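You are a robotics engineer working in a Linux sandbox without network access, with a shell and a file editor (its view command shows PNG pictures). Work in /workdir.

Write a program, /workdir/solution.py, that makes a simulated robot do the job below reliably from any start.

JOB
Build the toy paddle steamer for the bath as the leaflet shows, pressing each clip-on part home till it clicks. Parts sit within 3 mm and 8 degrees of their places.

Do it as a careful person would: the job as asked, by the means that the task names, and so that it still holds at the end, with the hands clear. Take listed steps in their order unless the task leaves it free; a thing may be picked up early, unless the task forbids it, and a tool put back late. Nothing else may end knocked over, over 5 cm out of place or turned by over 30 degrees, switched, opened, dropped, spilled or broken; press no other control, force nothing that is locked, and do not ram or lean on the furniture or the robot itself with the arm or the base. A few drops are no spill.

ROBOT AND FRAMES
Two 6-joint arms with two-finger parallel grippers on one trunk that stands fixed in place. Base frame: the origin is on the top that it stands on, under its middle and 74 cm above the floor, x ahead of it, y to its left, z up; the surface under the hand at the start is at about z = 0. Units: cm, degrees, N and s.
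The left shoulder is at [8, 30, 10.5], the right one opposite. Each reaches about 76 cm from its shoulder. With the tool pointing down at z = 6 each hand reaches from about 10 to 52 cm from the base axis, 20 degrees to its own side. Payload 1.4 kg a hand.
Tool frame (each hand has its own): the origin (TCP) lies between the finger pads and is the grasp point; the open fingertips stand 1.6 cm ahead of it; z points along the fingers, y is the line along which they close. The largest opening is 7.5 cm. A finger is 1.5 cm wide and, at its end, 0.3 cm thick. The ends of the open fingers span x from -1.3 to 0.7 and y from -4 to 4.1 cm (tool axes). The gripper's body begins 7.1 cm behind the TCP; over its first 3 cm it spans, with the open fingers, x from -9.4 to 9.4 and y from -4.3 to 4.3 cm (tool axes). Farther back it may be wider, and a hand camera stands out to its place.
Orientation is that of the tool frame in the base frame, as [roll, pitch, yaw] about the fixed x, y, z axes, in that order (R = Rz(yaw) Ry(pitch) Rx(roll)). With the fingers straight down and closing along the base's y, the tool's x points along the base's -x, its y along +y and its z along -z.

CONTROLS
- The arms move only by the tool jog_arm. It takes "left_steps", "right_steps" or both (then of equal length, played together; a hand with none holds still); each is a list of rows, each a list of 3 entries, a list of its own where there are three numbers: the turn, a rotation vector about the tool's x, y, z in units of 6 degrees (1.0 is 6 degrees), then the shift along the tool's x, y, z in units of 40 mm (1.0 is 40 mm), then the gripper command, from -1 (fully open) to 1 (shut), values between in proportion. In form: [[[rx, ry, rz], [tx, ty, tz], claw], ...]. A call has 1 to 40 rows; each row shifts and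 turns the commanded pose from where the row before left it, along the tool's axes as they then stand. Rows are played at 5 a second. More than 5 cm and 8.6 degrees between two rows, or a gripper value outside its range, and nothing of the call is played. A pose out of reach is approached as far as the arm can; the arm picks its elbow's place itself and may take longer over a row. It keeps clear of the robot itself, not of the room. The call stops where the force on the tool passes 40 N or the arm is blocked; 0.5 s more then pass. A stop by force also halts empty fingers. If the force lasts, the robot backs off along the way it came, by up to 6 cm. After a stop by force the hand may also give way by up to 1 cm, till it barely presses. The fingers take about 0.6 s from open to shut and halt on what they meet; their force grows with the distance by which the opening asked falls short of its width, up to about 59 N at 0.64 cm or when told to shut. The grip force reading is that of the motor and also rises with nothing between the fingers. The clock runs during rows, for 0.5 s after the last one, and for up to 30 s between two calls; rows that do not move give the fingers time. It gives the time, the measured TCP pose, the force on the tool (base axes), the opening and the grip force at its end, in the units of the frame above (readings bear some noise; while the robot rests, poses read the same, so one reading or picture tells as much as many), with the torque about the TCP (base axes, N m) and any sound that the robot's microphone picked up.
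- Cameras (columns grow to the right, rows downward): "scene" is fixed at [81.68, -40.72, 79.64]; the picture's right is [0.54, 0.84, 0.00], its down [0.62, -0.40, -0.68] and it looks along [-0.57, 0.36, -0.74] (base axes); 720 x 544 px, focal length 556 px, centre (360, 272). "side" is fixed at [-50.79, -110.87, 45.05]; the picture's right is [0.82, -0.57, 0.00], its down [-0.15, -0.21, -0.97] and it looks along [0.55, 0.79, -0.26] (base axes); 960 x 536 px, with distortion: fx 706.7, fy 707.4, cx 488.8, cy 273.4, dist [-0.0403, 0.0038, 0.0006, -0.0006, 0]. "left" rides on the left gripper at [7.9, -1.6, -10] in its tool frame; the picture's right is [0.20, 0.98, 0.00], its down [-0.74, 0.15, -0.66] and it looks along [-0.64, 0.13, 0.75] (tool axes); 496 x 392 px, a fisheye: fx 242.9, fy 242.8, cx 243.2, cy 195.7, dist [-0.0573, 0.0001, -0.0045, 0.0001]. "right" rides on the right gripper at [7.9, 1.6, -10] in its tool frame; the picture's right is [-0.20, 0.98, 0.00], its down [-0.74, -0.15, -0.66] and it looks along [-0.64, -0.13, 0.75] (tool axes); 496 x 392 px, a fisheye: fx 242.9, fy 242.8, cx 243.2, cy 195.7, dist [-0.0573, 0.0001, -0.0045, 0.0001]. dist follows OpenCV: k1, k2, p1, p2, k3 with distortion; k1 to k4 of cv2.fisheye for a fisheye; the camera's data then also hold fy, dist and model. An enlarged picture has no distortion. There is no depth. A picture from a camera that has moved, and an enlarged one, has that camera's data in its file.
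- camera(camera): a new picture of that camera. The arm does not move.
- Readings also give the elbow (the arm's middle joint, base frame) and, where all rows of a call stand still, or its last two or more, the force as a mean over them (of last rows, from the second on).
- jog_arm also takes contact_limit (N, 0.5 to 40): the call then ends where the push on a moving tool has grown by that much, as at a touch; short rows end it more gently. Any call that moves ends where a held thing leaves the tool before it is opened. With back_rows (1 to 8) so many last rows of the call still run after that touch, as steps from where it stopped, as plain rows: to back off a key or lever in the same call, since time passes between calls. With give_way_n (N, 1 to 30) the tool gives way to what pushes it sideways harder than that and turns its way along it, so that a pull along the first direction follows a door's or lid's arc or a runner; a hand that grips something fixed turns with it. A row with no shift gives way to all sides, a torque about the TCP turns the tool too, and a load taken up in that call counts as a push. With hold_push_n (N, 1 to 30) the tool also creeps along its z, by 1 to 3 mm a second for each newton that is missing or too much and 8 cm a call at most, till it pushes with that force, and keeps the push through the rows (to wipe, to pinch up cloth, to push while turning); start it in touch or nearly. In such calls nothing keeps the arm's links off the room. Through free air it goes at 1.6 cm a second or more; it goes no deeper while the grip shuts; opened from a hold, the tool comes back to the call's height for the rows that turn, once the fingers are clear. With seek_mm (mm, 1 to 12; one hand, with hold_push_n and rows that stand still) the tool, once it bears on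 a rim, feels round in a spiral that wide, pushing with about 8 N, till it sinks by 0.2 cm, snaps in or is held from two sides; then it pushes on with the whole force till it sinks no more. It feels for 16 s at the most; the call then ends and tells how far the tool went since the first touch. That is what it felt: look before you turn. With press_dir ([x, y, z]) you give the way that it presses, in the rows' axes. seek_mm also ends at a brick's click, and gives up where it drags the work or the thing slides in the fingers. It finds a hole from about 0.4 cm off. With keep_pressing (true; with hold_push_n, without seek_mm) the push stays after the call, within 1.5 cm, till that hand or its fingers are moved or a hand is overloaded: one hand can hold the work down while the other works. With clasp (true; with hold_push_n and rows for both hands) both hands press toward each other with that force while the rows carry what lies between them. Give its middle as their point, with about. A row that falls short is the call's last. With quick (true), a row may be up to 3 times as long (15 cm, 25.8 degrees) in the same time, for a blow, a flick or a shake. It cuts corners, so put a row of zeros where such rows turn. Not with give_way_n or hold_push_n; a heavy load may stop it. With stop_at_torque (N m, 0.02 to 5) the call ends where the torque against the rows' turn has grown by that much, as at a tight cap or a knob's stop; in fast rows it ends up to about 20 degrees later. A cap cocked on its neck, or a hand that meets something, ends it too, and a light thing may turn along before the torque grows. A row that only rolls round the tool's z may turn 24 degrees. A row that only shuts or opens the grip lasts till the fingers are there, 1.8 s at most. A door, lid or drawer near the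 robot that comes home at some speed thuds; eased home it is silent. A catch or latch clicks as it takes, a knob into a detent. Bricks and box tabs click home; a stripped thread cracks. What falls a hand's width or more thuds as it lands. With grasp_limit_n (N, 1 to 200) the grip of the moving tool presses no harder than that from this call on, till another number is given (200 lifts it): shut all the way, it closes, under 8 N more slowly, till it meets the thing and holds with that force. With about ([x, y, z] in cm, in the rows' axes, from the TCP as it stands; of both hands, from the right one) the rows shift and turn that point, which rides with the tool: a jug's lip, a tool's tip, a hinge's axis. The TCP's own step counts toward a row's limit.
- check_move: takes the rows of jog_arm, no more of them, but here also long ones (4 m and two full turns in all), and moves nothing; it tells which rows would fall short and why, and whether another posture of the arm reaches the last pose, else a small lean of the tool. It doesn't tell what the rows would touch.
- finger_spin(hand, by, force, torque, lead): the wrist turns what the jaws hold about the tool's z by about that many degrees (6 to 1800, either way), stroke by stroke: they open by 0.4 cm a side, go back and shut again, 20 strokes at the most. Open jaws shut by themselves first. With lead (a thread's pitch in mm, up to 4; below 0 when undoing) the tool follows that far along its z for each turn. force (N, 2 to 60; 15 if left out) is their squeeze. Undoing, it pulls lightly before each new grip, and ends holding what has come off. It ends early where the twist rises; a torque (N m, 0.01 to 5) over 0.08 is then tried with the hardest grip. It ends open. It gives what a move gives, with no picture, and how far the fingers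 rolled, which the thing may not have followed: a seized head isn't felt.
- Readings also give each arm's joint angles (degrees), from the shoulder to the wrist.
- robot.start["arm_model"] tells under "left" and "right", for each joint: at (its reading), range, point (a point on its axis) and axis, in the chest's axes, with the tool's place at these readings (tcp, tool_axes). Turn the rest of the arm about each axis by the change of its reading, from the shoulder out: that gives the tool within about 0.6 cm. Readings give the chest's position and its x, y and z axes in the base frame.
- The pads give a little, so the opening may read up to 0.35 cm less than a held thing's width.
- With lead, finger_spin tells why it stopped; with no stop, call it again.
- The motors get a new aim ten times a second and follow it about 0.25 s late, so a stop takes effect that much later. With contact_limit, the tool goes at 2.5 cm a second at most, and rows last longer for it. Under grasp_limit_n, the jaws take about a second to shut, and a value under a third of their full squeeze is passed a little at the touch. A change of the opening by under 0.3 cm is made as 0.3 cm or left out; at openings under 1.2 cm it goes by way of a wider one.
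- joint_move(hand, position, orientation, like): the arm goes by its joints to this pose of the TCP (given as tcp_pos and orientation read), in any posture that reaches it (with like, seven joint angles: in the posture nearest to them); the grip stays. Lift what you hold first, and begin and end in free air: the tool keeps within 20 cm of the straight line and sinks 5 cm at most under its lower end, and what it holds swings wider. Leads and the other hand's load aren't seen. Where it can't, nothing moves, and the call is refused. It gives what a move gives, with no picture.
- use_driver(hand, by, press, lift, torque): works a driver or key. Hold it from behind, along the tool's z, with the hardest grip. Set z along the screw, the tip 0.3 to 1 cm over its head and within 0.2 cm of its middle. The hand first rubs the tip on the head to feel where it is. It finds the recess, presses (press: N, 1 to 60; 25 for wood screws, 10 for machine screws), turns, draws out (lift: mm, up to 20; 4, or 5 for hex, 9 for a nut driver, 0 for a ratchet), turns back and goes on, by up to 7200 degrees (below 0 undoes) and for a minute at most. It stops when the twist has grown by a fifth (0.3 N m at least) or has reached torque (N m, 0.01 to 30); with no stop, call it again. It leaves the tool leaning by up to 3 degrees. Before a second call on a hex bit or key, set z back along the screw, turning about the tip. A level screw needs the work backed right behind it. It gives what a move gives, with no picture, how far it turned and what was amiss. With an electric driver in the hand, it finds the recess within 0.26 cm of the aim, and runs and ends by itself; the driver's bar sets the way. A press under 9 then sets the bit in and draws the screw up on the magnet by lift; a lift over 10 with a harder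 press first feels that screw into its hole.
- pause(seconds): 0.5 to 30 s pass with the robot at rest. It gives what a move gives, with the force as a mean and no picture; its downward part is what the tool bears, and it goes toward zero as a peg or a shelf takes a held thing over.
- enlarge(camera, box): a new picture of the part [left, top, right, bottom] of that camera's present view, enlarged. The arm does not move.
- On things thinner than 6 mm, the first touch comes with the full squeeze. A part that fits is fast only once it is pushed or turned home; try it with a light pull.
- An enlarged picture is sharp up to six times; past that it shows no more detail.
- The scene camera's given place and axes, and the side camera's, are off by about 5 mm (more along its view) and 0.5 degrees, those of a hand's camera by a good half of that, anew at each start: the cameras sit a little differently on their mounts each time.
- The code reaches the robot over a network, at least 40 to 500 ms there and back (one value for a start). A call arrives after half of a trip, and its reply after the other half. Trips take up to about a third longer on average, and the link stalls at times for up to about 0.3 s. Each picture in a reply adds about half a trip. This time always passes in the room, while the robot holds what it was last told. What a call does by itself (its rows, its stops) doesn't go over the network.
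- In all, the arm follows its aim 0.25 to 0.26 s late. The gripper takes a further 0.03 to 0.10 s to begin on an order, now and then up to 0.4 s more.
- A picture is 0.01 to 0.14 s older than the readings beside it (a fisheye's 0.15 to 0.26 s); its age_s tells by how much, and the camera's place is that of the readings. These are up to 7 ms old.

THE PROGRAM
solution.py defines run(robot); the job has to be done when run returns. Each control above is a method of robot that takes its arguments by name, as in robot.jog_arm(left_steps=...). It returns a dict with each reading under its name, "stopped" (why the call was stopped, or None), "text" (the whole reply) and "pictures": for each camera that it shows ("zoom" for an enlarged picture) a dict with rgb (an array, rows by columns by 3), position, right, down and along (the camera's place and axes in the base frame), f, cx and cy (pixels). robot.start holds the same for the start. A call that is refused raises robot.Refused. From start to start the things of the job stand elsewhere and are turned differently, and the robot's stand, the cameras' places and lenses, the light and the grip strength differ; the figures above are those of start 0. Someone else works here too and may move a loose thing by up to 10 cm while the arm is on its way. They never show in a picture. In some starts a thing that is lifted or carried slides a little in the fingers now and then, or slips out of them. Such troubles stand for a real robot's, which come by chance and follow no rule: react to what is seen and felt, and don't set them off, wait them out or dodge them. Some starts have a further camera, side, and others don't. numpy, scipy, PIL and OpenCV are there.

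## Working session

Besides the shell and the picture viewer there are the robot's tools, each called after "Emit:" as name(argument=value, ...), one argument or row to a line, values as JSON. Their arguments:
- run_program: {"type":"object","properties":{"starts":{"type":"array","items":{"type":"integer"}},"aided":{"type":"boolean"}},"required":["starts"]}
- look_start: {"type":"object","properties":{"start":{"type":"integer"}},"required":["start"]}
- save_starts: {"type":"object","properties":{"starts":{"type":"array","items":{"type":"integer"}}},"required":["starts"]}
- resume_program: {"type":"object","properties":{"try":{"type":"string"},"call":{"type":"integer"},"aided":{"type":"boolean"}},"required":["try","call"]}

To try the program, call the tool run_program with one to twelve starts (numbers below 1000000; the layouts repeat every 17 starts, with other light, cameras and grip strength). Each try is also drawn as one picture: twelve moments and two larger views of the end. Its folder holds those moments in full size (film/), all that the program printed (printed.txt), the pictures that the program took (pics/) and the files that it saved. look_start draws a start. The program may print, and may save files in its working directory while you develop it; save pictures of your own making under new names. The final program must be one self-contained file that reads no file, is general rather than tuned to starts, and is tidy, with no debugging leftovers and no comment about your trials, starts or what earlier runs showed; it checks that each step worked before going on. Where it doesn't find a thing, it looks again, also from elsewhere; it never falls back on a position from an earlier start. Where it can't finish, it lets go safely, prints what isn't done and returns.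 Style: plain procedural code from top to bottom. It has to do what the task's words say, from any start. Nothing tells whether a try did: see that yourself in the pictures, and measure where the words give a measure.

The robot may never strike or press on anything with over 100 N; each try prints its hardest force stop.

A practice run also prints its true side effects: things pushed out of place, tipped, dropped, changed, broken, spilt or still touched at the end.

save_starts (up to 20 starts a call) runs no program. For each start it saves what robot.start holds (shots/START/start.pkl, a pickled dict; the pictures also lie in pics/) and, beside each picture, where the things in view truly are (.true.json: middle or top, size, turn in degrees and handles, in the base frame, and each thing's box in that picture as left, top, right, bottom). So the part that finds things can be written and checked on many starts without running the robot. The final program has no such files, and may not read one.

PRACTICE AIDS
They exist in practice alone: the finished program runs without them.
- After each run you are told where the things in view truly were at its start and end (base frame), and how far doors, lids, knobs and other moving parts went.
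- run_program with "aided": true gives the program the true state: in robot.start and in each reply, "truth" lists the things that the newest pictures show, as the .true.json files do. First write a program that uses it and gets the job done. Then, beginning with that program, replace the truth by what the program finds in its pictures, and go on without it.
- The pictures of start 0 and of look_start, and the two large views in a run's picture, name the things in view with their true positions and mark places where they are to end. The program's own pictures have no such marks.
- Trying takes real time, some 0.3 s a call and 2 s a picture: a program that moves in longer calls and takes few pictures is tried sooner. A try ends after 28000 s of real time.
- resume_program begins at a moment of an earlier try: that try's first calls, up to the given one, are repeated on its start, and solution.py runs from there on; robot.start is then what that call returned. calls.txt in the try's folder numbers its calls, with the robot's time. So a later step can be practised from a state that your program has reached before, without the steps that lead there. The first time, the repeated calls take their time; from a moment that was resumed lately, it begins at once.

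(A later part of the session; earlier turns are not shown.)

```bash
cd /workdir; grep -nE "STEP|RESULT|plan |cmd |TEXT|SEATED|align|tool |closed|grip off|at grasp" runs/016_start9/log.txt | cut -c1-260 | head -120
```

```text
226:  89.5 c  17 STEP {'kind': 'motor', 'onto': 'hull', 'seat': (-6.9, 0, 0.4), 'entry': 0.72}
227:  89.5 c  17 plan motor take 0.67 (best 0.67) onward 1.00 (seat best 0.92) h 0 g 1120 state 1 2 [42.19 -0.84  1.3 ] 1.00
244: 110.0 c  17 at grasp [0.08 0.16 0.07] [-1.2  1.2  1.9]
245: 112.5 c  17 closed gap 2.72 width 2.80 55.40 [-3.3  1.1  3.7]
248: 113.7 c  18 grip off plan [-0.04  1.38 -0.31] [ 0.05 -0.01  0.01]
257: 121.0 c  18    align [ 0.34  0.61 -0.12] [-0.13  0.3   0.21] [ 5.4 -2.9  0.6] [-0.14 -0.28  0.08 -0.8   0.32 -0.46]
260: 123.2 c  18    align [-0.08 -0.05 -0.01] [ 0.06 -0.06  0.12] [ 4.4 -2.4  0.7] [-0.15 -0.37  0.4  -1.02  0.33 -0.43]
263: 125.5 c  18    align [-0.08 -0.03 -0.02] [-0.02  0.05 -0.  ] [ 3.3 -2.9  1. ] [-0.17 -0.21  0.12 -0.83  0.35 -0.46]
264: 125.5 c  18 tool [-0.02 -0.37 -0.93] q [-37.27  41.45 -26.83  62.51 -18.5   53.76]
265: 126.9 c  18    cmd 0.87  0 read [ 0.08 -0.11  0.94] seen [-0.3  -0.26 -0.13] [ 0.07 -0.07  0.96] 0.79 F [ 3.4 -1.4  0.1] lag [-0.15 -0.02 -0.11 -0.4   0.42 -0.53] flex [-0.03  0.04 -0.01 -0.07  0.02 -0.06] []
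266: 128.2 c  18    cmd 0.67  0 read [ 0.14 -0.08  0.88] seen [-0.38 -0.4  -0.11] [ 0.12 -0.12  0.93] 0.79 F [ 1.7 -1.8  1.2] lag [-0.21  0.    0.17 -0.63  0.38 -0.57] flex [ 0.04  0.06 -0.    0.    0.03  0.01] []
267: 129.7 c  18    cmd 0.47  0 read [ 0.1  -0.11  0.65] seen [-0.38 -0.27 -0.09] [ 0.09 -0.1   0.7 ] 0.78 F [ 1.7 -1.6  0.9] lag [-0.15  0.05  0.02 -0.51  0.37 -0.51] flex [-0.04 -0.04  0.17 -0.19  0.12 -0.04] []
268: 131.1 c  18    cmd 0.27  0 read [ 0.11 -0.06  0.42] seen [-0.3  -0.23 -0.07] [ 0.05 -0.07  0.47] 0.77 F [ 1.2 -0.3  1.4] lag [-0.22  0.01  0.02 -0.55  0.43 -0.5 ] flex [ 0.04  0.02  0.07 -0.16  0.02 -0.02] []
269: 132.5 c  18    cmd 0.07  0 read [ 0.04 -0.12  0.26] seen [-0.32 -0.28 -0.08] [ 0.05 -0.08  0.31] 0.77 F [ 3.  -0.9  1.8] lag [-0.12  0.07  0.02 -0.6   0.43 -0.5 ] flex [-0.05  0.04  0.05 -0.1   0.01 -0.02] []
270: 133.9 c  18    cmd -0.13  0 read [ 0.09 -0.07  0.1 ] seen [-0.31 -0.28 -0.1 ] [ 0.05 -0.09  0.14] 0.78 F [ 2.8 -0.4  1.3] lag [-0.2   0.04  0.16 -0.74  0.45 -0.59] flex [ 0.05  0.04  0.02 -0.05 -0.02  0.06] []
271: 135.3 c  18    cmd -0.33  0 read [ 0.07 -0.07  0.01] seen [-0.37 -0.31 -0.05] [ 0.05 -0.09  0.09] 0.77 F [ 4.7 -2.6  6.5] lag [-0.19  0.13  0.25 -0.89  0.43 -0.47] flex [ 0.02  0.06  0.06 -0.09  0.02 -0.01] []
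272: 136.9 c  18    cmd 0.09  4 read [ 0.09 -0.06  0.  ] seen [-0.19 -0.14  0.03] [ 0.06 -0.08  0.08] 0.78 F [-5.8  3.8 -1.4] lag [-0.19 -0.01  0.22  0.2   0.75 -0.46] flex [ 0.03  0.12 -0.04 -0.01  0.03  0.06] []
273: 138.3 c  18    cmd 0.08  6 read [ 0.04 -0.05 -0.03] seen [-0.07 -0.16  0.05] [ 0.05 -0.06  0.08] 0.78 F [-4.5  3.4  2.2] lag [-0.09  0.1   0.3   0.4   0.72 -0.4 ] flex [-0.04  0.13 -0.   -0.02  0.1   0.02] []
274: 139.8 c  18    cmd 0.08  9 read [ 0.06  0.06 -0.09] seen [-0.04 -0.18  0.1 ] [ 0.05 -0.05  0.08] 0.76 F [-0.8 -0.1  7.4] lag [-0.17  0.43  0.23  1.14  0.99 -0.41] flex [ 0.05  0.09  0.19 -0.09  0.13  0.07] []
275: 141.4 c  18    cmd 0.08 13 read [ 0.02  0.08 -0.16] seen [ 0.04 -0.17  0.06] [ 0.04 -0.05  0.07] 0.76 F [ 3.  -1.3 12.2] lag [-0.12  0.6   0.5   1.69  1.26 -0.41] flex [ 0.01  0.16  0.2  -0.05  0.2   0.04] []
276: 143.0 c  19    cmd 0.07 17 read [-0.    0.17 -0.21] seen [ 0.1  -0.08  0.05] [ 0.04 -0.04  0.07] 0.77 F [-2.1  1.3 12.8] lag [-0.12  0.68  0.99  1.98  1.5  -0.42] flex [0.   0.26 0.09 0.17 0.35 0.03] []
277: 144.6 c  19    cmd 0.07 20 read [-0.02  0.27 -0.28] seen [ 0.23 -0.06  0.07] [ 0.03 -0.02  0.06] 0.77 F [-1.7  1.  15.1] lag [-0.21  0.8   1.12  2.27  1.78 -0.49] flex [0.11 0.25 0.25 0.15 0.23 0.12] []
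278: 146.3 c  19    cmd 0.06 22 read [-0.04  0.32 -0.33] seen [ 0.14 -0.14  0.07] [ 0.02 -0.01  0.07] 0.76 F [-1.5  0.6 18.5] lag [-0.25  1.11  0.88  2.9   1.99 -0.42] flex [0.14 0.33 0.23 0.19 0.25 0.05] []
279: 147.9 c  19    cmd 0.07 26 read [-0.25  0.47 -0.5 ] seen [ 0.17 -0.13  0.09] [0.01 0.01 0.06] 0.76 F [ 2.  -3.  21.3] lag [-0.17  1.35  0.71  3.3   2.2  -0.42] flex [0.07 0.36 0.5  0.41 0.35 0.06] []
280: 149.5 c  19    cmd 0.06 28 read [-0.31  0.51 -0.56] seen [ 0.27 -0.21  0.07] [-0.    0.03  0.06] 0.76 F [ 2.8 -2.  23.5] lag [-0.13  1.67  0.52  3.91  2.4  -0.49] flex [0.06 0.31 0.71 0.32 0.29 0.12] []
281: 151.1 c  19    cmd 0.06 30 read [-0.33  0.55 -0.59] seen [ 0.57 -0.14  0.27] [-0.    0.03  0.03] 0.76 F [ 0.  -1.6 23.7] lag [-0.09  1.57  1.04  3.89  2.42 -0.25] flex [0.11 0.27 0.79 0.35 0.23 0.13] []
282: 152.5 c  19    cmd 0.03 31 read [-0.32  0.57 -0.6 ] seen [ 0.59 -0.17  0.27] [-0.01  0.03  0.03] 0.76 F [-0.3 -1.1 25.1] lag [-0.08  1.52  1.22  3.76  2.36 -0.25] flex [0.12 0.35 0.65 0.47 0.28 0.14] []
283: 153.9 c  19    cmd 0.03 32 read [-0.28  0.65 -0.73] seen [ 0.65 -0.06  0.25] [-0.01  0.02  0.03] 0.76 F [-2.1  1.7 23.9] lag [-0.17  1.31  1.56  3.78  2.43 -0.22] flex [0.19 0.51 0.68 0.42 0.37 0.08] []
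284: 155.3 c  19    cmd 0.03 31 read [-0.28  0.59 -0.63] seen [ 0.69 -0.08  0.25] [0.   0.02 0.03] 0.76 F [-2.3  2.8 23.9] lag [-0.12  1.33  1.53  3.57  2.35 -0.23] flex [0.17 0.35 0.73 0.39 0.29 0.11] []
285: 156.7 c  19    cmd 0.03 31 read [-0.3   0.56 -0.65] seen [ 0.68 -0.06  0.26] [0.01 0.01 0.03] 0.76 F [-2.7  0.2 23.3] lag [-0.1   1.2   1.71  3.43  2.41 -0.24] flex [0.14 0.45 0.6  0.5  0.25 0.12] []
286: 158.1 c  19    cmd 0.03 30 read [-0.22  0.63 -0.6 ] seen [ 0.56 -0.16  0.28] [0.01 0.02 0.03] 0.76 F [ 2.8 -2.7 24.7] lag [-0.2   1.53  1.14  3.82  2.25 -0.14] flex [0.22 0.28 0.78 0.32 0.37 0.03] []
287: 159.5 c  19    cmd 0.03 32 read [-0.28  0.61 -0.62] seen [ 0.48 -0.33  0.27] [0.   0.02 0.03] 0.77 F [ 2.3 -3.1 27.4] lag [-0.14  1.88  0.69  4.46  2.42 -0.15] flex [0.19 0.3  0.8  0.33 0.29 0.04] []
288: 161.1 c  19    cmd 0.03 34 read [-0.26  0.72 -0.77] seen [ 0.48 -0.21  0.29] [0.   0.02 0.02] 0.77 F [ 2.8 -3.6 28.1] lag [-0.29  1.83  0.93  4.76  2.77 -0.19] flex [0.3  0.44 0.87 0.32 0.27 0.09] []
294: 165.6 c  19 SEATED? motor [ 0.34 -0.16  0.39] [ 0.07 -0.01  0.03] sight [ 0.08 -0.76 -0.65]
299: 169.7 c  19 RESULT motor True
300: 169.7 c  19 STEP {'kind': 'ballast', 'onto': 'hull', 'seat': (3.5, 0, 0.4), 'entry': 0.72}
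301: 169.7 c  20 plan ballast take 1.44 (best 1.26) onward 2.93 (seat best 1.39) h 0 g 485 state 1 2 [ 41.7  -11.23   1.3 ] 1.00
309: 173.3 c  20 plan ballast take 1.05 (best 0.86) onward 2.93 (seat best 1.39) h 0 g 485 state 1 2 [ 41.7  -11.23   1.3 ] 1.00
323: 180.2 c  20 at grasp [ 0.01 -0.    0.11] [-0.3  0.1  1.9]
324: 182.8 c  20 closed gap 2.55 width 2.58 55.50 [-2.   1.5  2.7]
327: 183.9 c  20 grip off plan [ 0.04 -0.9  -0.36] [-0.   -0.03  0.1 ]
336: 190.9 c  21    align [1.39 1.22 0.04] [-0.02  0.43 -0.42] [ 7.4 -5.7 -0.6] [-0.31 -1.35  1.47 -1.99  0.26 -0.37]
339: 193.3 c  21    align [-0.23  0.11 -0.34] [ 0.04 -0.09 -0.01] [ 8.8 -7.4  0.4] [-0.27 -1.46  1.64 -2.    0.45 -0.57]
342: 195.6 c  21    align [-0.06 -0.04 -0.11] [-0.03  0.02 -0.01] [ 7.8 -6.4 -0.4] [-0.27 -1.26  1.25 -1.77  0.47 -0.66]
343: 195.6 c  21 tool [-0.02 -0.49 -0.87] q [-44.35  56.75 -51.6   63.86 -21.94  44.93]
344: 197.0 c  21    cmd 0.87  0 read [ 0.01 -0.03  0.92] seen [-0.41 -0.33 -0.11] [0.01 0.04 0.91] 0.80 F [ 7.7 -7.6  0.2] lag [-0.26 -0.63  0.08 -0.85  0.48 -0.72] flex [-0.07  0.5  -1.01  0.6   0.07 -0.08] []
345: 198.4 c  21    cmd 0.67  0 read [ 0.08 -0.08  0.89] seen [-0.59 -0.49 -0.12] [ 0.07 -0.03  0.9 ] 0.80 F [ 7.  -5.8  0.9] lag [-0.26 -0.66  0.48 -0.98  0.42 -0.64] flex [-0.06  0.49 -0.94  0.55  0.15 -0.16] []
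346: 199.8 c  21    cmd 0.47  0 read [ 0.01 -0.07  0.61] seen [-0.47 -0.32 -0.09] [0.01 0.03 0.59] 0.79 F [ 6.9 -5.8 -0.1] lag [-0.23 -0.82  0.63 -1.19  0.48 -0.7 ] flex [-0.1   0.65 -1.3   0.78  0.12 -0.08] []
347: 201.2 c  21    cmd 0.27  0 read [ 0.04 -0.1   0.58] seen [-0.65 -0.51 -0.09] [ 0.03 -0.01  0.58] 0.79 F [ 8.2 -6.4  1.9] lag [-0.23 -0.4   0.16 -0.79  0.45 -0.66] flex [-0.09  0.44 -0.84  0.44  0.13 -0.11] []
348: 202.6 c  21    cmd 0.07  0 read [ 0.02 -0.09  0.49] seen [-0.77 -0.62 -0.06] [ 0.03 -0.01  0.58] 0.79 F [ 7.  -4.5  4.1] lag [-0.23 -0.08 -0.22 -0.58  0.45 -0.6 ] flex [-0.1   0.34 -0.47  0.19  0.12 -0.14] []
349: 204.4 c  21    cmd 0.58  4 read [0.04 0.16 0.68] seen [ 0.01 -0.82  0.47] [0.08 0.27 0.81] 0.80 F [-6.1  6.1 -2.9] lag [-0.18  0.24 -0.51  0.78  0.33 -0.44] flex [-0.13  0.65 -0.99  0.56  0.08 -0.04] []
350: 205.8 c  21    cmd 0.81  6 read [-0.05  0.35  0.68] seen [ 0.69 -0.36  0.51] [-0.06  0.46  0.79] 0.81 F [-1.8  3.1 -0.6] lag [-0.21 -0.1   0.12  0.43  0.47 -0.41] flex [-0.09  0.81 -1.31  0.69  0.07 -0.07] []
351: 207.6 c  21    cmd 0.79  8 read [-0.21  0.68  0.41] seen [1.82 0.08 0.64] [-0.17  0.78  0.55] 0.80 F [-6.7  7.3 -3.7] lag [-0.18 -0.67  1.43 -0.49  0.37 -0.49] flex [-0.13  0.88 -1.42  0.85  0.1  -0.03] []
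352: 209.2 c  21    cmd 0.55  5 read [-0.11  0.61  0.48] seen [ 1.56 -0.17  0.72] [-0.09  0.7   0.58] 0.80 F [0.1 0.1 0. ] lag [-0.24 -0.65  1.36 -1.4  -0.06 -0.37] flex [-0.07  0.66 -1.06  0.6  -0.03 -0.08] []
353: 211.0 c  21    cmd 0.58  8 read [-0.2   0.66  0.38] seen [ 1.36 -0.39  0.72] [-0.12  0.72  0.55] 0.80 F [ 4.4 -3.8  7.8] lag [-0.17  0.5  -0.36  1.06  0.44 -0.36] flex [-0.12  0.62 -0.89  0.62  0.06 -0.09] []
354: 213.0 c  21    cmd 0.55 12 read [-0.15  0.69  0.26] seen [ 1.58 -0.27  0.73] [-0.11  0.71  0.54] 0.81 F [-2.8  2.8  6.5] lag [-0.18  0.02  1.31  1.36  0.95 -0.43] flex [-0.1   0.85 -1.1   0.77  0.17 -0.01] []
355: 214.6 c  21    cmd 0.54 15 read [-0.2   0.73  0.19] seen [ 1.54 -0.33  0.72] [-0.11  0.71  0.54] 0.80 F [-4.4  3.8  9.4] lag [-0.14  0.43  0.95  2.45  1.3  -0.43] flex [-0.12  0.84 -0.95  0.77  0.23 -0.03] []
356: 216.4 c  21    cmd 0.54 18 read [-0.19  0.87  0.1 ] seen [ 1.58 -0.59  0.73] [-0.12  0.7   0.53] 0.80 F [-4.4  4.4 10.6] lag [-0.16  0.96  0.39  3.73  1.48 -0.4 ] flex [-0.03  0.85 -0.83  0.91  0.3  -0.06] []
357: 217.7 c  21    cmd 0.53 19 read [-0.16  0.9   0.08] seen [ 1.76 -0.45  0.72] [-0.12  0.7   0.53] 0.80 F [-3.6  2.5 11.5] lag [-0.17  0.39  1.77  3.14  1.59 -0.44] flex [-0.01  1.03 -1.16  1.18  0.38 -0.02] []
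358: 219.1 c  22    cmd 0.53 20 read [-0.16  0.99  0.05] seen [ 1.63 -0.58  0.72] [-0.12  0.7   0.53] 0.81 F [-0.5  0.1 15.8] lag [-0.25  1.11  0.5   4.24  1.77 -0.48] flex [ 0.07  0.78 -0.64  0.96  0.34  0.02] []
359: 220.9 c  22    cmd 0.53 24 read [-0.2   1.05 -0.04] seen [ 1.69 -0.6   0.81] [-0.13  0.7   0.52] 0.81 F [-0.7  0.9 18.6] lag [-0.2   1.36  0.77  5.41  2.23 -0.33] flex [ 0.04  0.88 -0.71  1.15  0.48 -0.05] []
360: 222.7 c  22    cmd 0.52 27 read [-0.31  1.16 -0.24] seen [ 1.82 -0.55  0.9 ] [-0.13  0.7   0.52] 0.81 F [ 1.6 -3.3 20.9] lag [-0.18  1.41  1.    6.08  2.7  -0.31] flex [ 0.05  0.9  -0.37  1.22  0.44  0.03] []
361: 224.3 c  22    cmd 0.52 29 read [-0.24  1.24 -0.3 ] seen [ 1.9  -0.58  0.92] [-0.14  0.7   0.52] 0.81 F [-1.8  1.2 21.9] lag [-0.26  1.29  1.62  6.45  3.01 -0.37] flex [ 0.16  1.12 -0.68  1.49  0.44  0.1 ] []
362: 225.8 c  22    cmd 0.52 30 read [-0.42  1.13 -0.32] seen [ 1.91 -0.61  0.93] [-0.14  0.7   0.51] 0.81 F [ 3.  -2.1 24. ] lag [-0.04  1.57  1.26  7.05  3.15 -0.25] flex [-0.06  0.99 -0.4   1.31  0.43 -0.01] []
363: 227.4 c  22    cmd 0.51 32 read [-0.35  1.21 -0.43] seen [ 2.08 -0.64  1.  ] [-0.14  0.7   0.51] 0.81 F [-1.9 -0.4 24. ] lag [-0.08  1.15  2.33  7.03  3.28 -0.31] flex [ 0.04  1.4  -0.99  1.76  0.49  0.12] []
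364: 228.8 c  22    cmd 0.51 32 read [-0.35  1.22 -0.44] seen [ 2.11 -0.63  1.01] [-0.15  0.7   0.51] 0.82 F [-1.5  1.2 23.1] lag [-0.09  1.2   2.24  7.07  3.28 -0.32] flex [ 0.05  1.32 -0.81  1.64  0.47  0.14] []
365: 230.2 c  22    cmd 0.51 32 read [-0.33  1.22 -0.38] seen [ 2.12 -0.62  1.02] [-0.15  0.7   0.51] 0.81 F [-2.6  1.2 23.1] lag [-0.1   1.06  2.46  6.6   3.1  -0.23] flex [ 0.07  1.36 -1.01  1.76  0.49  0.06] []
366: 231.6 c  22    cmd 0.51 32 read [-0.33  1.22 -0.38] seen [ 2.15 -0.63  1.01] [-0.15  0.7   0.51] 0.81 F [-2.5  0.5 22.7] lag [-0.1   1.06  2.45  6.6   3.1  -0.23] flex [ 0.07  1.32 -0.93  1.7   0.47  0.05] []
367: 233.1 c  22    cmd 0.51 31 read [-0.33  1.22 -0.38] seen [ 2.18 -0.61  1.02] [-0.15  0.7   0.51] 0.81 F [-1.3  0.1 23.2] lag [-0.1   1.02  2.44  6.46  3.04 -0.23] flex [ 0.07  1.25 -0.79  1.6   0.45  0.06] []
368: 234.5 c  22    cmd 0.51 32 read [-0.33  1.23 -0.38] seen [ 2.16 -0.6   1.03] [-0.15  0.7   0.51] 0.81 F [-1.7  1.3 23.6] lag [-0.11  1.1   2.41  6.66  3.12 -0.24] flex [ 0.08  1.24 -0.79  1.62  0.47  0.08] []
369: 235.9 c  22    cmd 0.51 32 read [-0.34  1.24 -0.37] seen [ 2.06 -0.71  1.06] [-0.15  0.7   0.51] 0.82 F [ 2.1 -2.8 25.3] lag [-0.11  1.5   1.71  7.29  3.19 -0.19] flex [ 0.08  1.23 -0.78  1.63  0.44  0.07] []
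370: 237.6 c  22    cmd 0.51 34 read [-0.37  1.27 -0.45] seen [ 2.11 -0.6   1.17] [-0.15  0.71  0.51] 0.82 F [ 2.5 -1.7 26. ] lag [-0.09  1.43  2.06  7.59  3.42 -0.07] flex [ 0.05  1.26 -0.69  1.65  0.52  0.05] []
371: 239.0 c  22    cmd 0.51 34 read [-0.36  1.3  -0.46] seen [ 2.05 -0.68  1.19] [-0.15  0.71  0.5 ] 0.81 F [ 2.8 -3.4 26.1] lag [-0.15  1.7   1.67  8.1   3.63 -0.11] flex [ 0.11  1.31 -0.77  1.74  0.4   0.11] []
377: 245.6 c  22 SEATED? ballast [ 0.27 -0.73  0.99] [0.12 0.12 0.53] sight [ 0.09 -0.91 -0.4 ]
382: 249.3 c  23 RESULT ballast False
383: 249.3 c  23 STEP {'kind': 'shaft', 'onto': 'hull', 'seat': (-0.5, 0, 3.05), 'entry': 1.1}
384: 249.3 c  23 plan shaft take 0.65 (best 0.64) onward 1.64 (seat best 0.71) h 0 g 105 state 1 2 [41.89 -7.24  3.95] 1.00
403: 261.4 c  23 at grasp [ 0.07 -0.02 -0.05] [-0.7  0.2  1.5]
404: 264.2 c  23 closed gap 1.57 width 1.70 56.70 [-0.5  0.9  0.2]
407: 265.3 c  24 grip off plan [-4.13  1.22  2.59] [ 0.03 -0.   -0.09]
416: 271.3 c  24    align [ 0.37  1.2  -0.6 ] [-0.09  0.13  0.25] [ 1.6 -0.3  1.1] [-0.3  -0.68  1.18 -1.28  1.01 -0.66]
419: 273.7 c  24    align [0.23 0.16 0.16] [ 0.11  0.16 -0.46] [ 4.4 -5.1  1.5] [-0.31 -0.71  0.59 -0.72  0.98 -0.72]
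422: 276.1 c  24    align [0.06 0.26 0.2 ] [ 0.    0.09 -0.  ] [ 3.4 -4.3 -0.1] [-0.36 -0.89  0.95 -1.08  1.07 -0.62]
425: 278.4 c  24    align [-0.09 -0.1   0.03] [-0.03  0.01 -0.14] [ 5.8 -7.5  1.2] [-0.33 -0.75  0.5  -0.71  1.01 -0.56]
426: 278.4 c  24 tool [ 0.52 -0.02 -0.85] q [-49.29  45.31 -32.82  56.59  22.04 -42.4 ]
427: 279.8 c  24    cmd 1.25  0 read [ 0.02 -0.03  1.22] seen [-0.21 -0.19  0.12] [ 0.01 -0.04  1.2 ] 0.79 F [ 4.  -4.7  0.1] lag [-0.33 -0.45 -0.16 -0.04  1.02 -0.53] flex [ 0.04 -0.08  0.11 -0.13 -0.09  0.12] []
428: 281.2 c  24    cmd 1.05  0 read [ 0.02 -0.02  1.07] seen [-0.28 -0.21  0.07] [ 0.01 -0.04  1.04] 0.78 F [ 4.6 -6.2  0.6] lag [-0.31 -0.3  -0.36  0.08  0.94 -0.54] flex [ 0.   -0.13  0.21 -0.16  0.04  0.07] []
429: 282.6 c  24    cmd 0.85  0 read [ 0.01 -0.05  0.96] seen [-0.33 -0.24  0.08] [ 0.02 -0.06  0.95] 0.80 F [ 4.8 -5.1  1.3] lag [-0.31 -0.28 -0.19 -0.03  1.02 -0.56] flex [ 0.   -0.16  0.3  -0.24 -0.03  0.12] []
430: 284.0 c  24    cmd 0.65  0 read [ 0.03 -0.02  0.68] seen [-0.29 -0.18  0.08] [ 0.   -0.03  0.69] 0.79 F [ 3.8 -5.2  1.5] lag [-0.32 -0.32 -0.29  0.05  0.94 -0.55] flex [ 0.01 -0.11  0.24 -0.24  0.06  0.09] []
431: 285.4 c  25    cmd 0.45  0 read [-0.03 -0.06  0.52] seen [-0.23 -0.25  0.17] [ 0.01 -0.05  0.53] 0.78 F [ 3.1 -4.2  1.2] lag [-0.24 -0.33 -0.19 -0.08  0.91 -0.47] flex [-0.03 -0.18  0.35 -0.29 -0.04  0.12] []
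432: 286.9 c  25    cmd 0.25  0 read [ 0.   -0.07  0.46] seen [-0.23 -0.25  0.2 ] [ 0.01 -0.05  0.51] 0.79 F [-0.3 -0.5 -1.1] lag [-0.26 -0.4   0.26 -0.44  0.92 -0.49] flex [-0.   -0.11  0.33 -0.36 -0.06  0.17] []
433: 288.3 c  25    cmd 0.05  0 read [ 0.03 -0.01  0.26] seen [-0.24 -0.34  0.18] [ 0.02 -0.03  0.23] 0.78 F [ 3.9 -3.9  0.9] lag [-0.31 -0.21 -0.1  -0.18  0.87 -0.56] flex [ 0.03 -0.18  0.28 -0.24 -0.06  0.18] []
434: 289.7 c  25    cmd -0.15  0 read [ 0.01 -0.02  0.01] seen [-0.27 -0.36  0.17] [ 0.02 -0.02  0.05] 0.79 F [ 4.3 -5.4  2.6] lag [-0.28 -0.2  -0.25 -0.04  0.85 -0.53] flex [-0.   -0.14  0.37 -0.34 -0.03  0.15] []
435: 291.1 c  25    cmd -0.35  0 read [ 0.07  0.03 -0.03] seen [-0.32 -0.37  0.13] [ 0.02 -0.02  0.05] 0.79 F [ 4.  -4.4  5.5] lag [-0.36 -0.2   0.12 -0.42  0.85 -0.52] flex [ 0.07 -0.04  0.27 -0.27  0.01  0.09] []
436: 292.9 c  25    cmd 0.05  4 read [-0.06  0.05 -0.02] seen [-0.11 -0.19  0.23] [-0.04  0.06  0.09] 0.79 F [-2.3  2.8 -1.5] lag [-0.26 -0.14  0.02  1.06 -0.06 -0.36] flex [-0.03  0.1   0.03 -0.04  0.01  0.03] []
437: 294.5 c  25    cmd 0.09  5 read [-0.15  0.08 -0.05] seen [0.04 0.15 0.19] [-0.13  0.06  0.07] 0.79 F [-4.1  5.6 -1.7] lag [-0.3  -0.19  0.3   1.14 -0.07 -0.47] flex [ 0.02  0.03  0.21 -0.19 -0.09  0.17] []
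438: 295.9 c  25    cmd 0.07  5 read [-0.19  0.07 -0.08] seen [0.1  0.21 0.17] [-0.16  0.06  0.04] 0.78 F [-4.2  6.1 -1.8] lag [-0.23 -0.25  0.34  0.97 -0.12 -0.37] flex [-0.03  0.01  0.26 -0.2   0.02  0.08] []
439: 297.4 c  25    cmd 0.04  5 read [-0.19  0.07 -0.08] seen [0.09 0.21 0.11] [-0.16  0.07  0.04] 0.79 F [-4.4  5.9 -0.9] lag [-0.23 -0.26  0.4   0.87 -0.1  -0.37] flex [-0.04  0.08  0.13 -0.1   0.05  0.01] []
440: 299.0 c  25    cmd 0.04  6 read [-0.15  0.11 -0.1 ] seen [ 0.28 -0.07  0.23] [-0.16  0.05  0.02] 0.78 F [-1.   1.4  0.6] lag [-0.19 -0.16  0.32  1.27 -0.59 -0.33] flex [ 0.06 -0.02  0.29 -0.2  -0.06  0.1 ] []
441: 300.6 c  25    cmd 0.02  7 read [-0.19  0.1  -0.13] seen [ 0.26 -0.07  0.16] [-0.16  0.06  0.02] 0.80 F [ 0.6 -2.4  4.7] lag [-0.18 -0.06  0.44  1.72 -0.82 -0.41] flex [ 0.04  0.08  0.15 -0.08 -0.12  0.08] []
442: 302.6 c  25    cmd 0.02 11 read [-0.23  0.12 -0.22] seen [ 0.32 -0.01  0.19] [-0.16  0.06  0.03] 0.80 F [-3.2  3.5  3.8] lag [-0.21  0.04  0.89  2.8  -1.53 -0.44] flex [ 0.06  0.18  0.14  0.01 -0.29  0.13] []
443: 304.1 c  25    cmd 0.03 11 read [-0.21  0.11 -0.23] seen [0.36 0.03 0.14] [-0.16  0.06  0.03] 0.78 F [-3.5  4.9  3.6] lag [-0.25 -0.14  1.09  2.35 -1.27 -0.45] flex [ 0.09  0.27 -0.02  0.12 -0.34  0.09] []
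444: 305.5 c  26    cmd 0.03 10 read [-0.21  0.11 -0.23] seen [0.38 0.03 0.18] [-0.16  0.06  0.03] 0.79 F [-2.3  4.5  4.2] lag [-0.25 -0.16  1.07  2.28 -1.23 -0.45] flex [ 0.1   0.22  0.06  0.05 -0.37  0.13] []
445: 307.1 c  26    cmd 0.03 11 read [-0.22  0.12 -0.2 ] seen [0.39 0.03 0.19] [-0.16  0.06  0.02] 0.79 F [ 3.2 -4.2  8.2] lag [-0.23  0.02  0.9   2.63 -1.44 -0.46] flex [ 0.08  0.07  0.29 -0.12 -0.31  0.15] []
446: 309.1 c  26    cmd 0.02 15 read [-0.38  0.17 -0.32] seen [ 0.07 -0.04  0.22] [-0.16  0.06  0.02] 0.79 F [ 3.2 -3.5 12.7] lag [-0.19  0.65  0.35  4.35 -2.12 -0.4 ] flex [-0.01  0.13  0.34  0.14 -0.36  0.13] []
447: 311.1 c  26    cmd 0.02 19 read [-0.39  0.29 -0.45] seen [0.41 0.2  0.17] [-0.16  0.06  0.01] 0.79 F [-3.2  3.  12.3] lag [-0.29  0.26  1.69  4.48 -2.93 -0.4 ] flex [ 0.08  0.34  0.15  0.53 -0.41  0.04] []
448: 312.5 c  26    cmd 0.01 19 read [-0.43  0.27 -0.46] seen [0.44 0.27 0.28] [-0.15  0.04  0.  ] 0.78 F [ 1.1  0.  13.8] lag [-0.23  0.3   1.66  4.5  -2.97 -0.34] flex [ 0.04  0.13  0.56  0.23 -0.41  0.12] []
449: 314.0 c  26    cmd 0.00 21 read [-0.49  0.22 -0.48] seen [0.32 0.26 0.45] [-0.16  0.02  0.01] 0.80 F [-1.5  2.8 13.8] lag [-0.19  0.38  1.79  4.98 -3.17 -0.3 ] flex [-0.    0.21  0.45  0.31 -0.53  0.28] []
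450: 315.6 c  26    cmd 0.01 21 read [-0.47  0.24 -0.49] seen [0.31 0.29 0.39] [-0.16  0.03  0.  ] 0.79 F [-1.3  2.5 14.9] lag [-0.21  0.37  1.77  4.97 -3.2  -0.22] flex [-0.    0.23  0.43  0.36 -0.44  0.13] []
451: 317.1 c  26    cmd 0.00 22 read [-0.51  0.21 -0.51] seen [-0.02  0.29  0.43] [-0.15  0.04 -0.  ] 0.79 F [-2.1  1.8 14.5] lag [-0.26  0.81  1.16  5.94 -3.16 -0.28] flex [-0.04  0.21  0.48  0.3  -0.52  0.22] []
452: 318.5 c  26    cmd -0.00 21 read [-0.5   0.22 -0.5 ] seen [0.16 0.42 0.48] [-0.15  0.02 -0.01] 0.79 F [ 1.8 -1.7 16.5] lag [-0.25  0.51  1.68  5.31 -3.15 -0.19] flex [-0.03  0.15  0.57  0.25 -0.46  0.19] []
453: 320.1 c  26    cmd -0.01 23 read [-0.52  0.23 -0.56] seen [-0.07  0.42  0.28] [-0.15  0.06 -0.01] 0.80 F [-0.8  0.9 17. ] lag [-0.28  0.74  1.55  6.16 -3.44 -0.23] flex [-0.09  0.5   0.03  0.7  -0.39 -0.01] []
454: 321.6 c  26    cmd -0.01 24 read [-0.63  0.27 -0.64] seen [-0.21  0.4   0.27] [-0.16  0.06 -0.01] 0.80 F [ 3.7 -1.7 19. ] lag [-0.21  0.9   1.22  6.42 -3.54 -0.21] flex [-0.18  0.53  0.11  0.86 -0.32 -0.03] []
455: 323.4 c  26    cmd -0.01 26 read [-0.6   0.21 -0.6 ] seen [-0.06  0.41  0.39] [-0.15  0.04 -0.01] 0.79 F [-1.8  0.6 19.5] lag [-0.2   1.08  1.37  7.2  -3.98 -0.25] flex [-0.14  0.27  0.53  0.37 -0.46  0.15] []
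456: 324.8 c  26    cmd -0.01 26 read [-0.6   0.36 -0.73] seen [-0.13  0.49  0.37] [-0.16  0.04 -0.02] 0.81 F [ 1.4 -1.1 17.1] lag [-0.33  1.01  1.35  7.18 -3.99 -0.25] flex [-0.05  0.4   0.52  0.59 -0.43  0.13] []
457: 326.5 c  26    cmd -0.02 24 read [-0.66  0.29 -0.68] seen [-0.2   0.41  0.33] [-0.15  0.04 -0.01] 0.79 F [ 2.5 -2.2 18.4] lag [-0.22  0.92  1.15  6.45 -3.49 -0.19] flex [-0.16  0.42  0.38  0.72 -0.41  0.03] []
458: 327.9 c  26    cmd -0.01 25 read [-0.54  0.23 -0.59] seen [-0.11  0.51  0.27] [-0.15  0.07 -0.02] 0.80 F [-1.4  0.8 18.4] lag [-0.32  0.79  1.81  6.64 -3.67 -0.32] flex [-0.1   0.58 -0.09  0.83 -0.45  0.06] []
459: 329.3 c  27    cmd -0.02 25 read [-0.55  0.24 -0.6 ] seen [-0.05  0.52  0.35] [-0.15  0.05 -0.02] 0.80 F [-0.1  1.2 20.4] lag [-0.29  0.74  1.91  6.51 -3.75 -0.26] flex [-0.09  0.48  0.11  0.72 -0.45  0.11] []
460: 330.9 c  27    cmd -0.02 27 read [-0.6   0.41 -0.79] seen [-0.11  0.62  0.31] [-0.15  0.06 -0.02] 0.79 F [ 3.  -3.3 21.4] lag [-0.39  0.96  1.56  7.25 -4.1  -0.25] flex [-0.04  0.47  0.51  0.68 -0.39  0.05] []
461: 332.4 c  27    cmd -0.02 28 read [-0.69  0.35 -0.8 ] seen [-0.18  0.72  0.26] [-0.16  0.07 -0.03] 0.79 F [ 1.1  1.  19.6] lag [-0.3   0.97  1.74  7.45 -4.24 -0.23] flex [-0.18  0.57  0.33  0.85 -0.31 -0.02] []
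```

```bash
cd /workdir; grep -nE "STEP|RESULT|plan |TEXT|SEATED|align|tool |closed|grip off|at grasp" runs/016_start9/log.txt | cut -c1-220 | tail -n +32; grep -c . runs/016_start9/calls.txt; head -c 600 runs/016_start9/calls.txt; grep -il click runs/016_start9/* ; ls runs/016_start9
```

```text
425: 278.4 c  24    align [-0.09 -0.1   0.03] [-0.03  0.01 -0.14] [ 5.8 -7.5  1.2] [-0.33 -0.75  0.5  -0.71  1.01 -0.56]
426: 278.4 c  24 tool [ 0.52 -0.02 -0.85] q [-49.29  45.31 -32.82  56.59  22.04 -42.4 ]
472: 345.9 c  27 SEATED? shaft [ 0.25 -0.5   0.68] [0.02 0.01 0.22] sight [ 0.92  0.1  -0.39]
477: 350.0 c  28 RESULT shaft True
478: 350.0 c  28 STEP {'kind': 'deck', 'onto': 'hull', 'seat': (0, 0, 3.96), 'entry': 1.84}
479: 350.0 c  28 plan deck take 1.18 (best 1.16) onward 1.53 (seat best 1.09) h 1 g 128 state 1 2 [41.87 -7.74  4.86] 1.00
499: 371.3 c  28 at grasp [-0.06 -0.05  0.1 ] [-0.6 -0.3  1.9]
500: 373.8 c  28 closed gap 3.92 width 3.93 54.80 [-0.8 -0.7  4.3]
503: 375.0 c  29 grip off plan [-0.1  -0.21 -0.08] [-0.02  0.05  0.  ]
512: 384.7 c  29    align [-0.79  0.49 -0.52] [-0.05 -0.3   0.09] [4.7 3.4 0.9] [ 0.03 -0.26 -0.   -0.44  0.65 -0.37]
515: 386.9 c  29    align [-0.17  0.24 -0.13] [ 0.04 -0.05 -0.  ] [4.4 2.8 1.4] [ 0.06 -0.45  0.37 -0.8   0.72 -0.42]
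518: 389.3 c  29    align [ 0.02 -0.1   0.19] [-0.02  0.06 -0.08] [5.6 2.8 1. ] [-0.   -0.35  0.14 -0.56  0.75 -0.37]
521: 391.5 c  29    align [ 0.03  0.09 -0.03] [-0.05  0.03  0.1 ] [3.  2.  2.1] [-0.04 -0.32  0.23 -0.75  0.71 -0.41]
522: 391.5 c  29 tool [-0.  0. -1.] q [ 25.73  28.38 -14.23  74.46   0.71 113.35]
568: 455.4 c  34 SEATED? deck [0.12 0.07 0.33] [0.04 0.32 0.17] sight [-0.12 -0.5  -0.86]
573: 459.3 c  34 RESULT deck True
574: 459.3 c  34 STEP {'kind': 'mast', 'onto': 'deck', 'seat': (9.5, 0, 4.36), 'entry': 1.19}
575: 459.3 c  36 RESULT mast False
576: 459.3 c  36 STEP {'kind': 'lantern', 'onto': 'deck', 'seat': (-10.9, 0, 4.36), 'entry': 1.19}
577: 459.3 c  38 plan lantern take 1.68 (best 1.65) onward 5.64 (seat best 0.96) h 0 g 51 state 68 119 [47.1  25.15  1.8 ] 0.00
598: 483.5 c  39 at grasp [0.09 0.   0.1 ] [ 8.  -0.8  0.1]
599: 486.1 c  39 closed gap 1.60 width 1.70 52.90 [ 4.6 -0.4 -0.4]
602: 487.2 c  39 grip off plan [0.9  0.34 2.74] [ 0.33  0.04 -0.27]
612: 498.4 c  39 plan lantern take 1.17 (best 1.01) onward 2.30 (seat best 0.96) h 0 g 94 state 1 2 [42.38  3.15  5.26] 1.00
624: 507.0 c  40 at grasp [-0.03 -0.03  0.04] [-0.3  0.2  1.5]
625: 509.7 c  40 closed gap 1.60 width 1.70 52.20 [0.8 1.1 3.3]
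628: 510.8 c  40 grip off plan [-1.14 -5.38  1.  ] [0.04 0.   0.01]
637: 520.1 c  40    align [ 0.09  0.66 -0.06] [0.14 0.14 0.24] [ 4.8 -0.6  1.4] [-0.26 -0.99  1.2  -1.29  0.29 -0.52]
640: 522.4 c  40    align [-0.32 -0.06 -0.17] [-0.05 -0.11 -0.06] [ 7.3 -1.8  1.4] [-0.19 -0.9   0.92 -1.05  0.46 -0.54]
643: 524.9 c  40    align [-0.18 -0.01  0.09] [-0.03 -0.02  0.08] [ 5.2 -1.1  1.7] [-0.21 -0.81  0.82 -0.93  0.57 -0.49]
644: 524.9 c  40 tool [-0.23 -0.67 -0.71] q [-23.56  35.15 -21.77  70.24 -45.56  80.51]
690: 593.9 c  44 SEATED? lantern [-3.81  0.7   0.42] [-0.01  0.05  0.07] sight [-0.17 -0.93 -0.34]
695: 597.6 c  44 RESULT lantern True
696: 597.6 c  44 STEP {'kind': 'barrel', 'onto': 'deck', 'seat': (6.98, 0, 4.36), 'entry': 0.5}
697: 597.6 c  46 plan barrel take 0.67 (best 0.65) onward 3.02 (seat best 0.74) h 0 g 385 state 9 11 [18.1  0.1  0. ] 1.00
704: 605.2 c  47 plan barrel take 0.72 (best 0.63) onward 3.01 (seat best 0.74) h 0 g 350 state 1 2 [ 41.54 -14.71   5.26] 1.00
716: 613.4 c  47 at grasp [ 0.01  0.08 -0.02] [-0.3  0.4  2.1]
717: 615.9 c  47 closed gap 1.57 width 1.70 52.90 [-0.2  0.   3.3]
720: 617.1 c  47 grip off plan [-0.13  0.42  0.22] [ 0.02 -0.02 -0.04]
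729: 626.1 c  48    align [0.74 1.21 0.07] [ 0.07  0.33 -0.27] [ 6.9 -6.9  0.8] [-0.31 -1.22  1.43 -1.53  0.62 -0.14]
732: 628.7 c  48    align [ 0.06  0.25 -0.23] [-0.1  -0.05 -0.04] [ 6.9 -6.4  0.7] [-0.29 -1.55  2.05 -1.99  0.77 -0.23]
735: 631.0 c  48    align [-0.07 -0.08 -0.11] [0.02 0.   0.03] [ 7.6 -6.8  1.4] [-0.29 -1.47  1.93 -1.87  0.78 -0.31]
736: 631.0 c  48 tool [-0.03 -0.65 -0.76] q [-44.37  54.11 -51.21  56.58 -29.14  40.58]
782: 704.0 c  53 SEATED? barrel [-1.43 -0.28  0.81] [0.03 0.01 0.08] sight [ 0.09 -0.93 -0.36]
787: 707.9 c  54 RESULT barrel True
788: 707.9 c  54 STEP {'kind': 'knob', 'onto': 'deck', 'seat': (-6.9, 0, 4.6), 'entry': 1.2}
789: 707.9 c  55 RESULT knob False
790: 707.9 c  55 STEP {'kind': 'cabin', 'onto': 'deck', 'seat': (0.4, 0, 4.36), 'entry': 1.16}
791: 707.9 c  55 plan cabin take 0.63 (best 0.62) onward 0.77 (seat best 0.77) h 1 g 1379 state 1 2 [41.85 -8.14  5.26] 1.00
808: 731.6 c  56 at grasp [ 0.12 -0.06  0.05] [-0.2 -0.8  1.5]
809: 734.3 c  56 closed gap 4.84 width 4.90 54.70 [ 5.  -0.2  6.5]
812: 735.4 c  56 grip off plan [-0.06  0.05  0.04] [-0.15  0.01  0.01]
821: 741.8 c  56    align [-0.81  0.39 -0.14] [-0.38 -0.3   0.13] [4.8 3.6 1.1] [-0.06  0.1  -0.71 -0.24  0.54 -0.2 ]
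824: 744.3 c  57    align [ 0.05 -0.32 -0.34] [ 0.06 -0.01  0.34] [1.9 2.  2.3] [-0.05  0.13 -0.25 -0.5   0.61 -0.39]
827: 746.7 c  57    align [ 0.06 -0.16 -0.09] [0.06 0.01 0.18] [0.1 1.  0.7] [-0.05  0.18 -0.1  -0.6   0.62 -0.46]
828: 746.7 c  57 tool [ 0.01  0.18 -0.98] q [ 31.11  32.23 -22.07  73.03   8.93 -60.5 ]
851: 776.1 c  59 SEATED? cabin [ 0.24 -0.27  0.1 ] [ 0.    0.   -0.04] sight [ 0.13  0.71 -0.69]
856: 780.2 c  59 RESULT cabin True
765
1 3.5 s jog_arm
2 4.9 s jog_arm
3 7.5 s jog_arm
4 7.7 s enlarge
5 8.2 s enlarge
6 8.6 s enlarge
7 11.2 s jog_arm
8 11.5 s enlarge
9 14.5 s jog_arm
10 14.7 s enlarge
11 19.4 s jog_arm
12 19.6 s enlarge
13 22.6 s jog_arm
14 22.9 s enlarge
15 25.2 s jog_arm
16 25.4 s enlarge
17 25.9 s enlarge
18 26.9 s enlarge
19 27.9 s enlarge
20 28.8 s enlarge
21 29.5 s enlarge
22 30.9 s enlarge
23 31.6 s enlarge
24 32.5 s enlarge
25 33.3 s enlarge
26 34.1 s enlarge
27 34.7 s enlarge
28 35.2 s enlarge
29 35.7 s enlarge
30 36.3 s enlarge
31 37.2 s enlarge
32 37.8 s enlarge
33 38.6 s enlarge
34 39.1 s enlarge
35 runs/016_start9/solution.py
calls.txt
d
film
film.png
flex.pkl
log.txt
pics
printed.txt
solution.py
world.pklgrep: runs/016_start9/d: Is a directory
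grep: runs/016_start9/film: Is a directory
grep: runs/016_start9/pics: Is a directory
```

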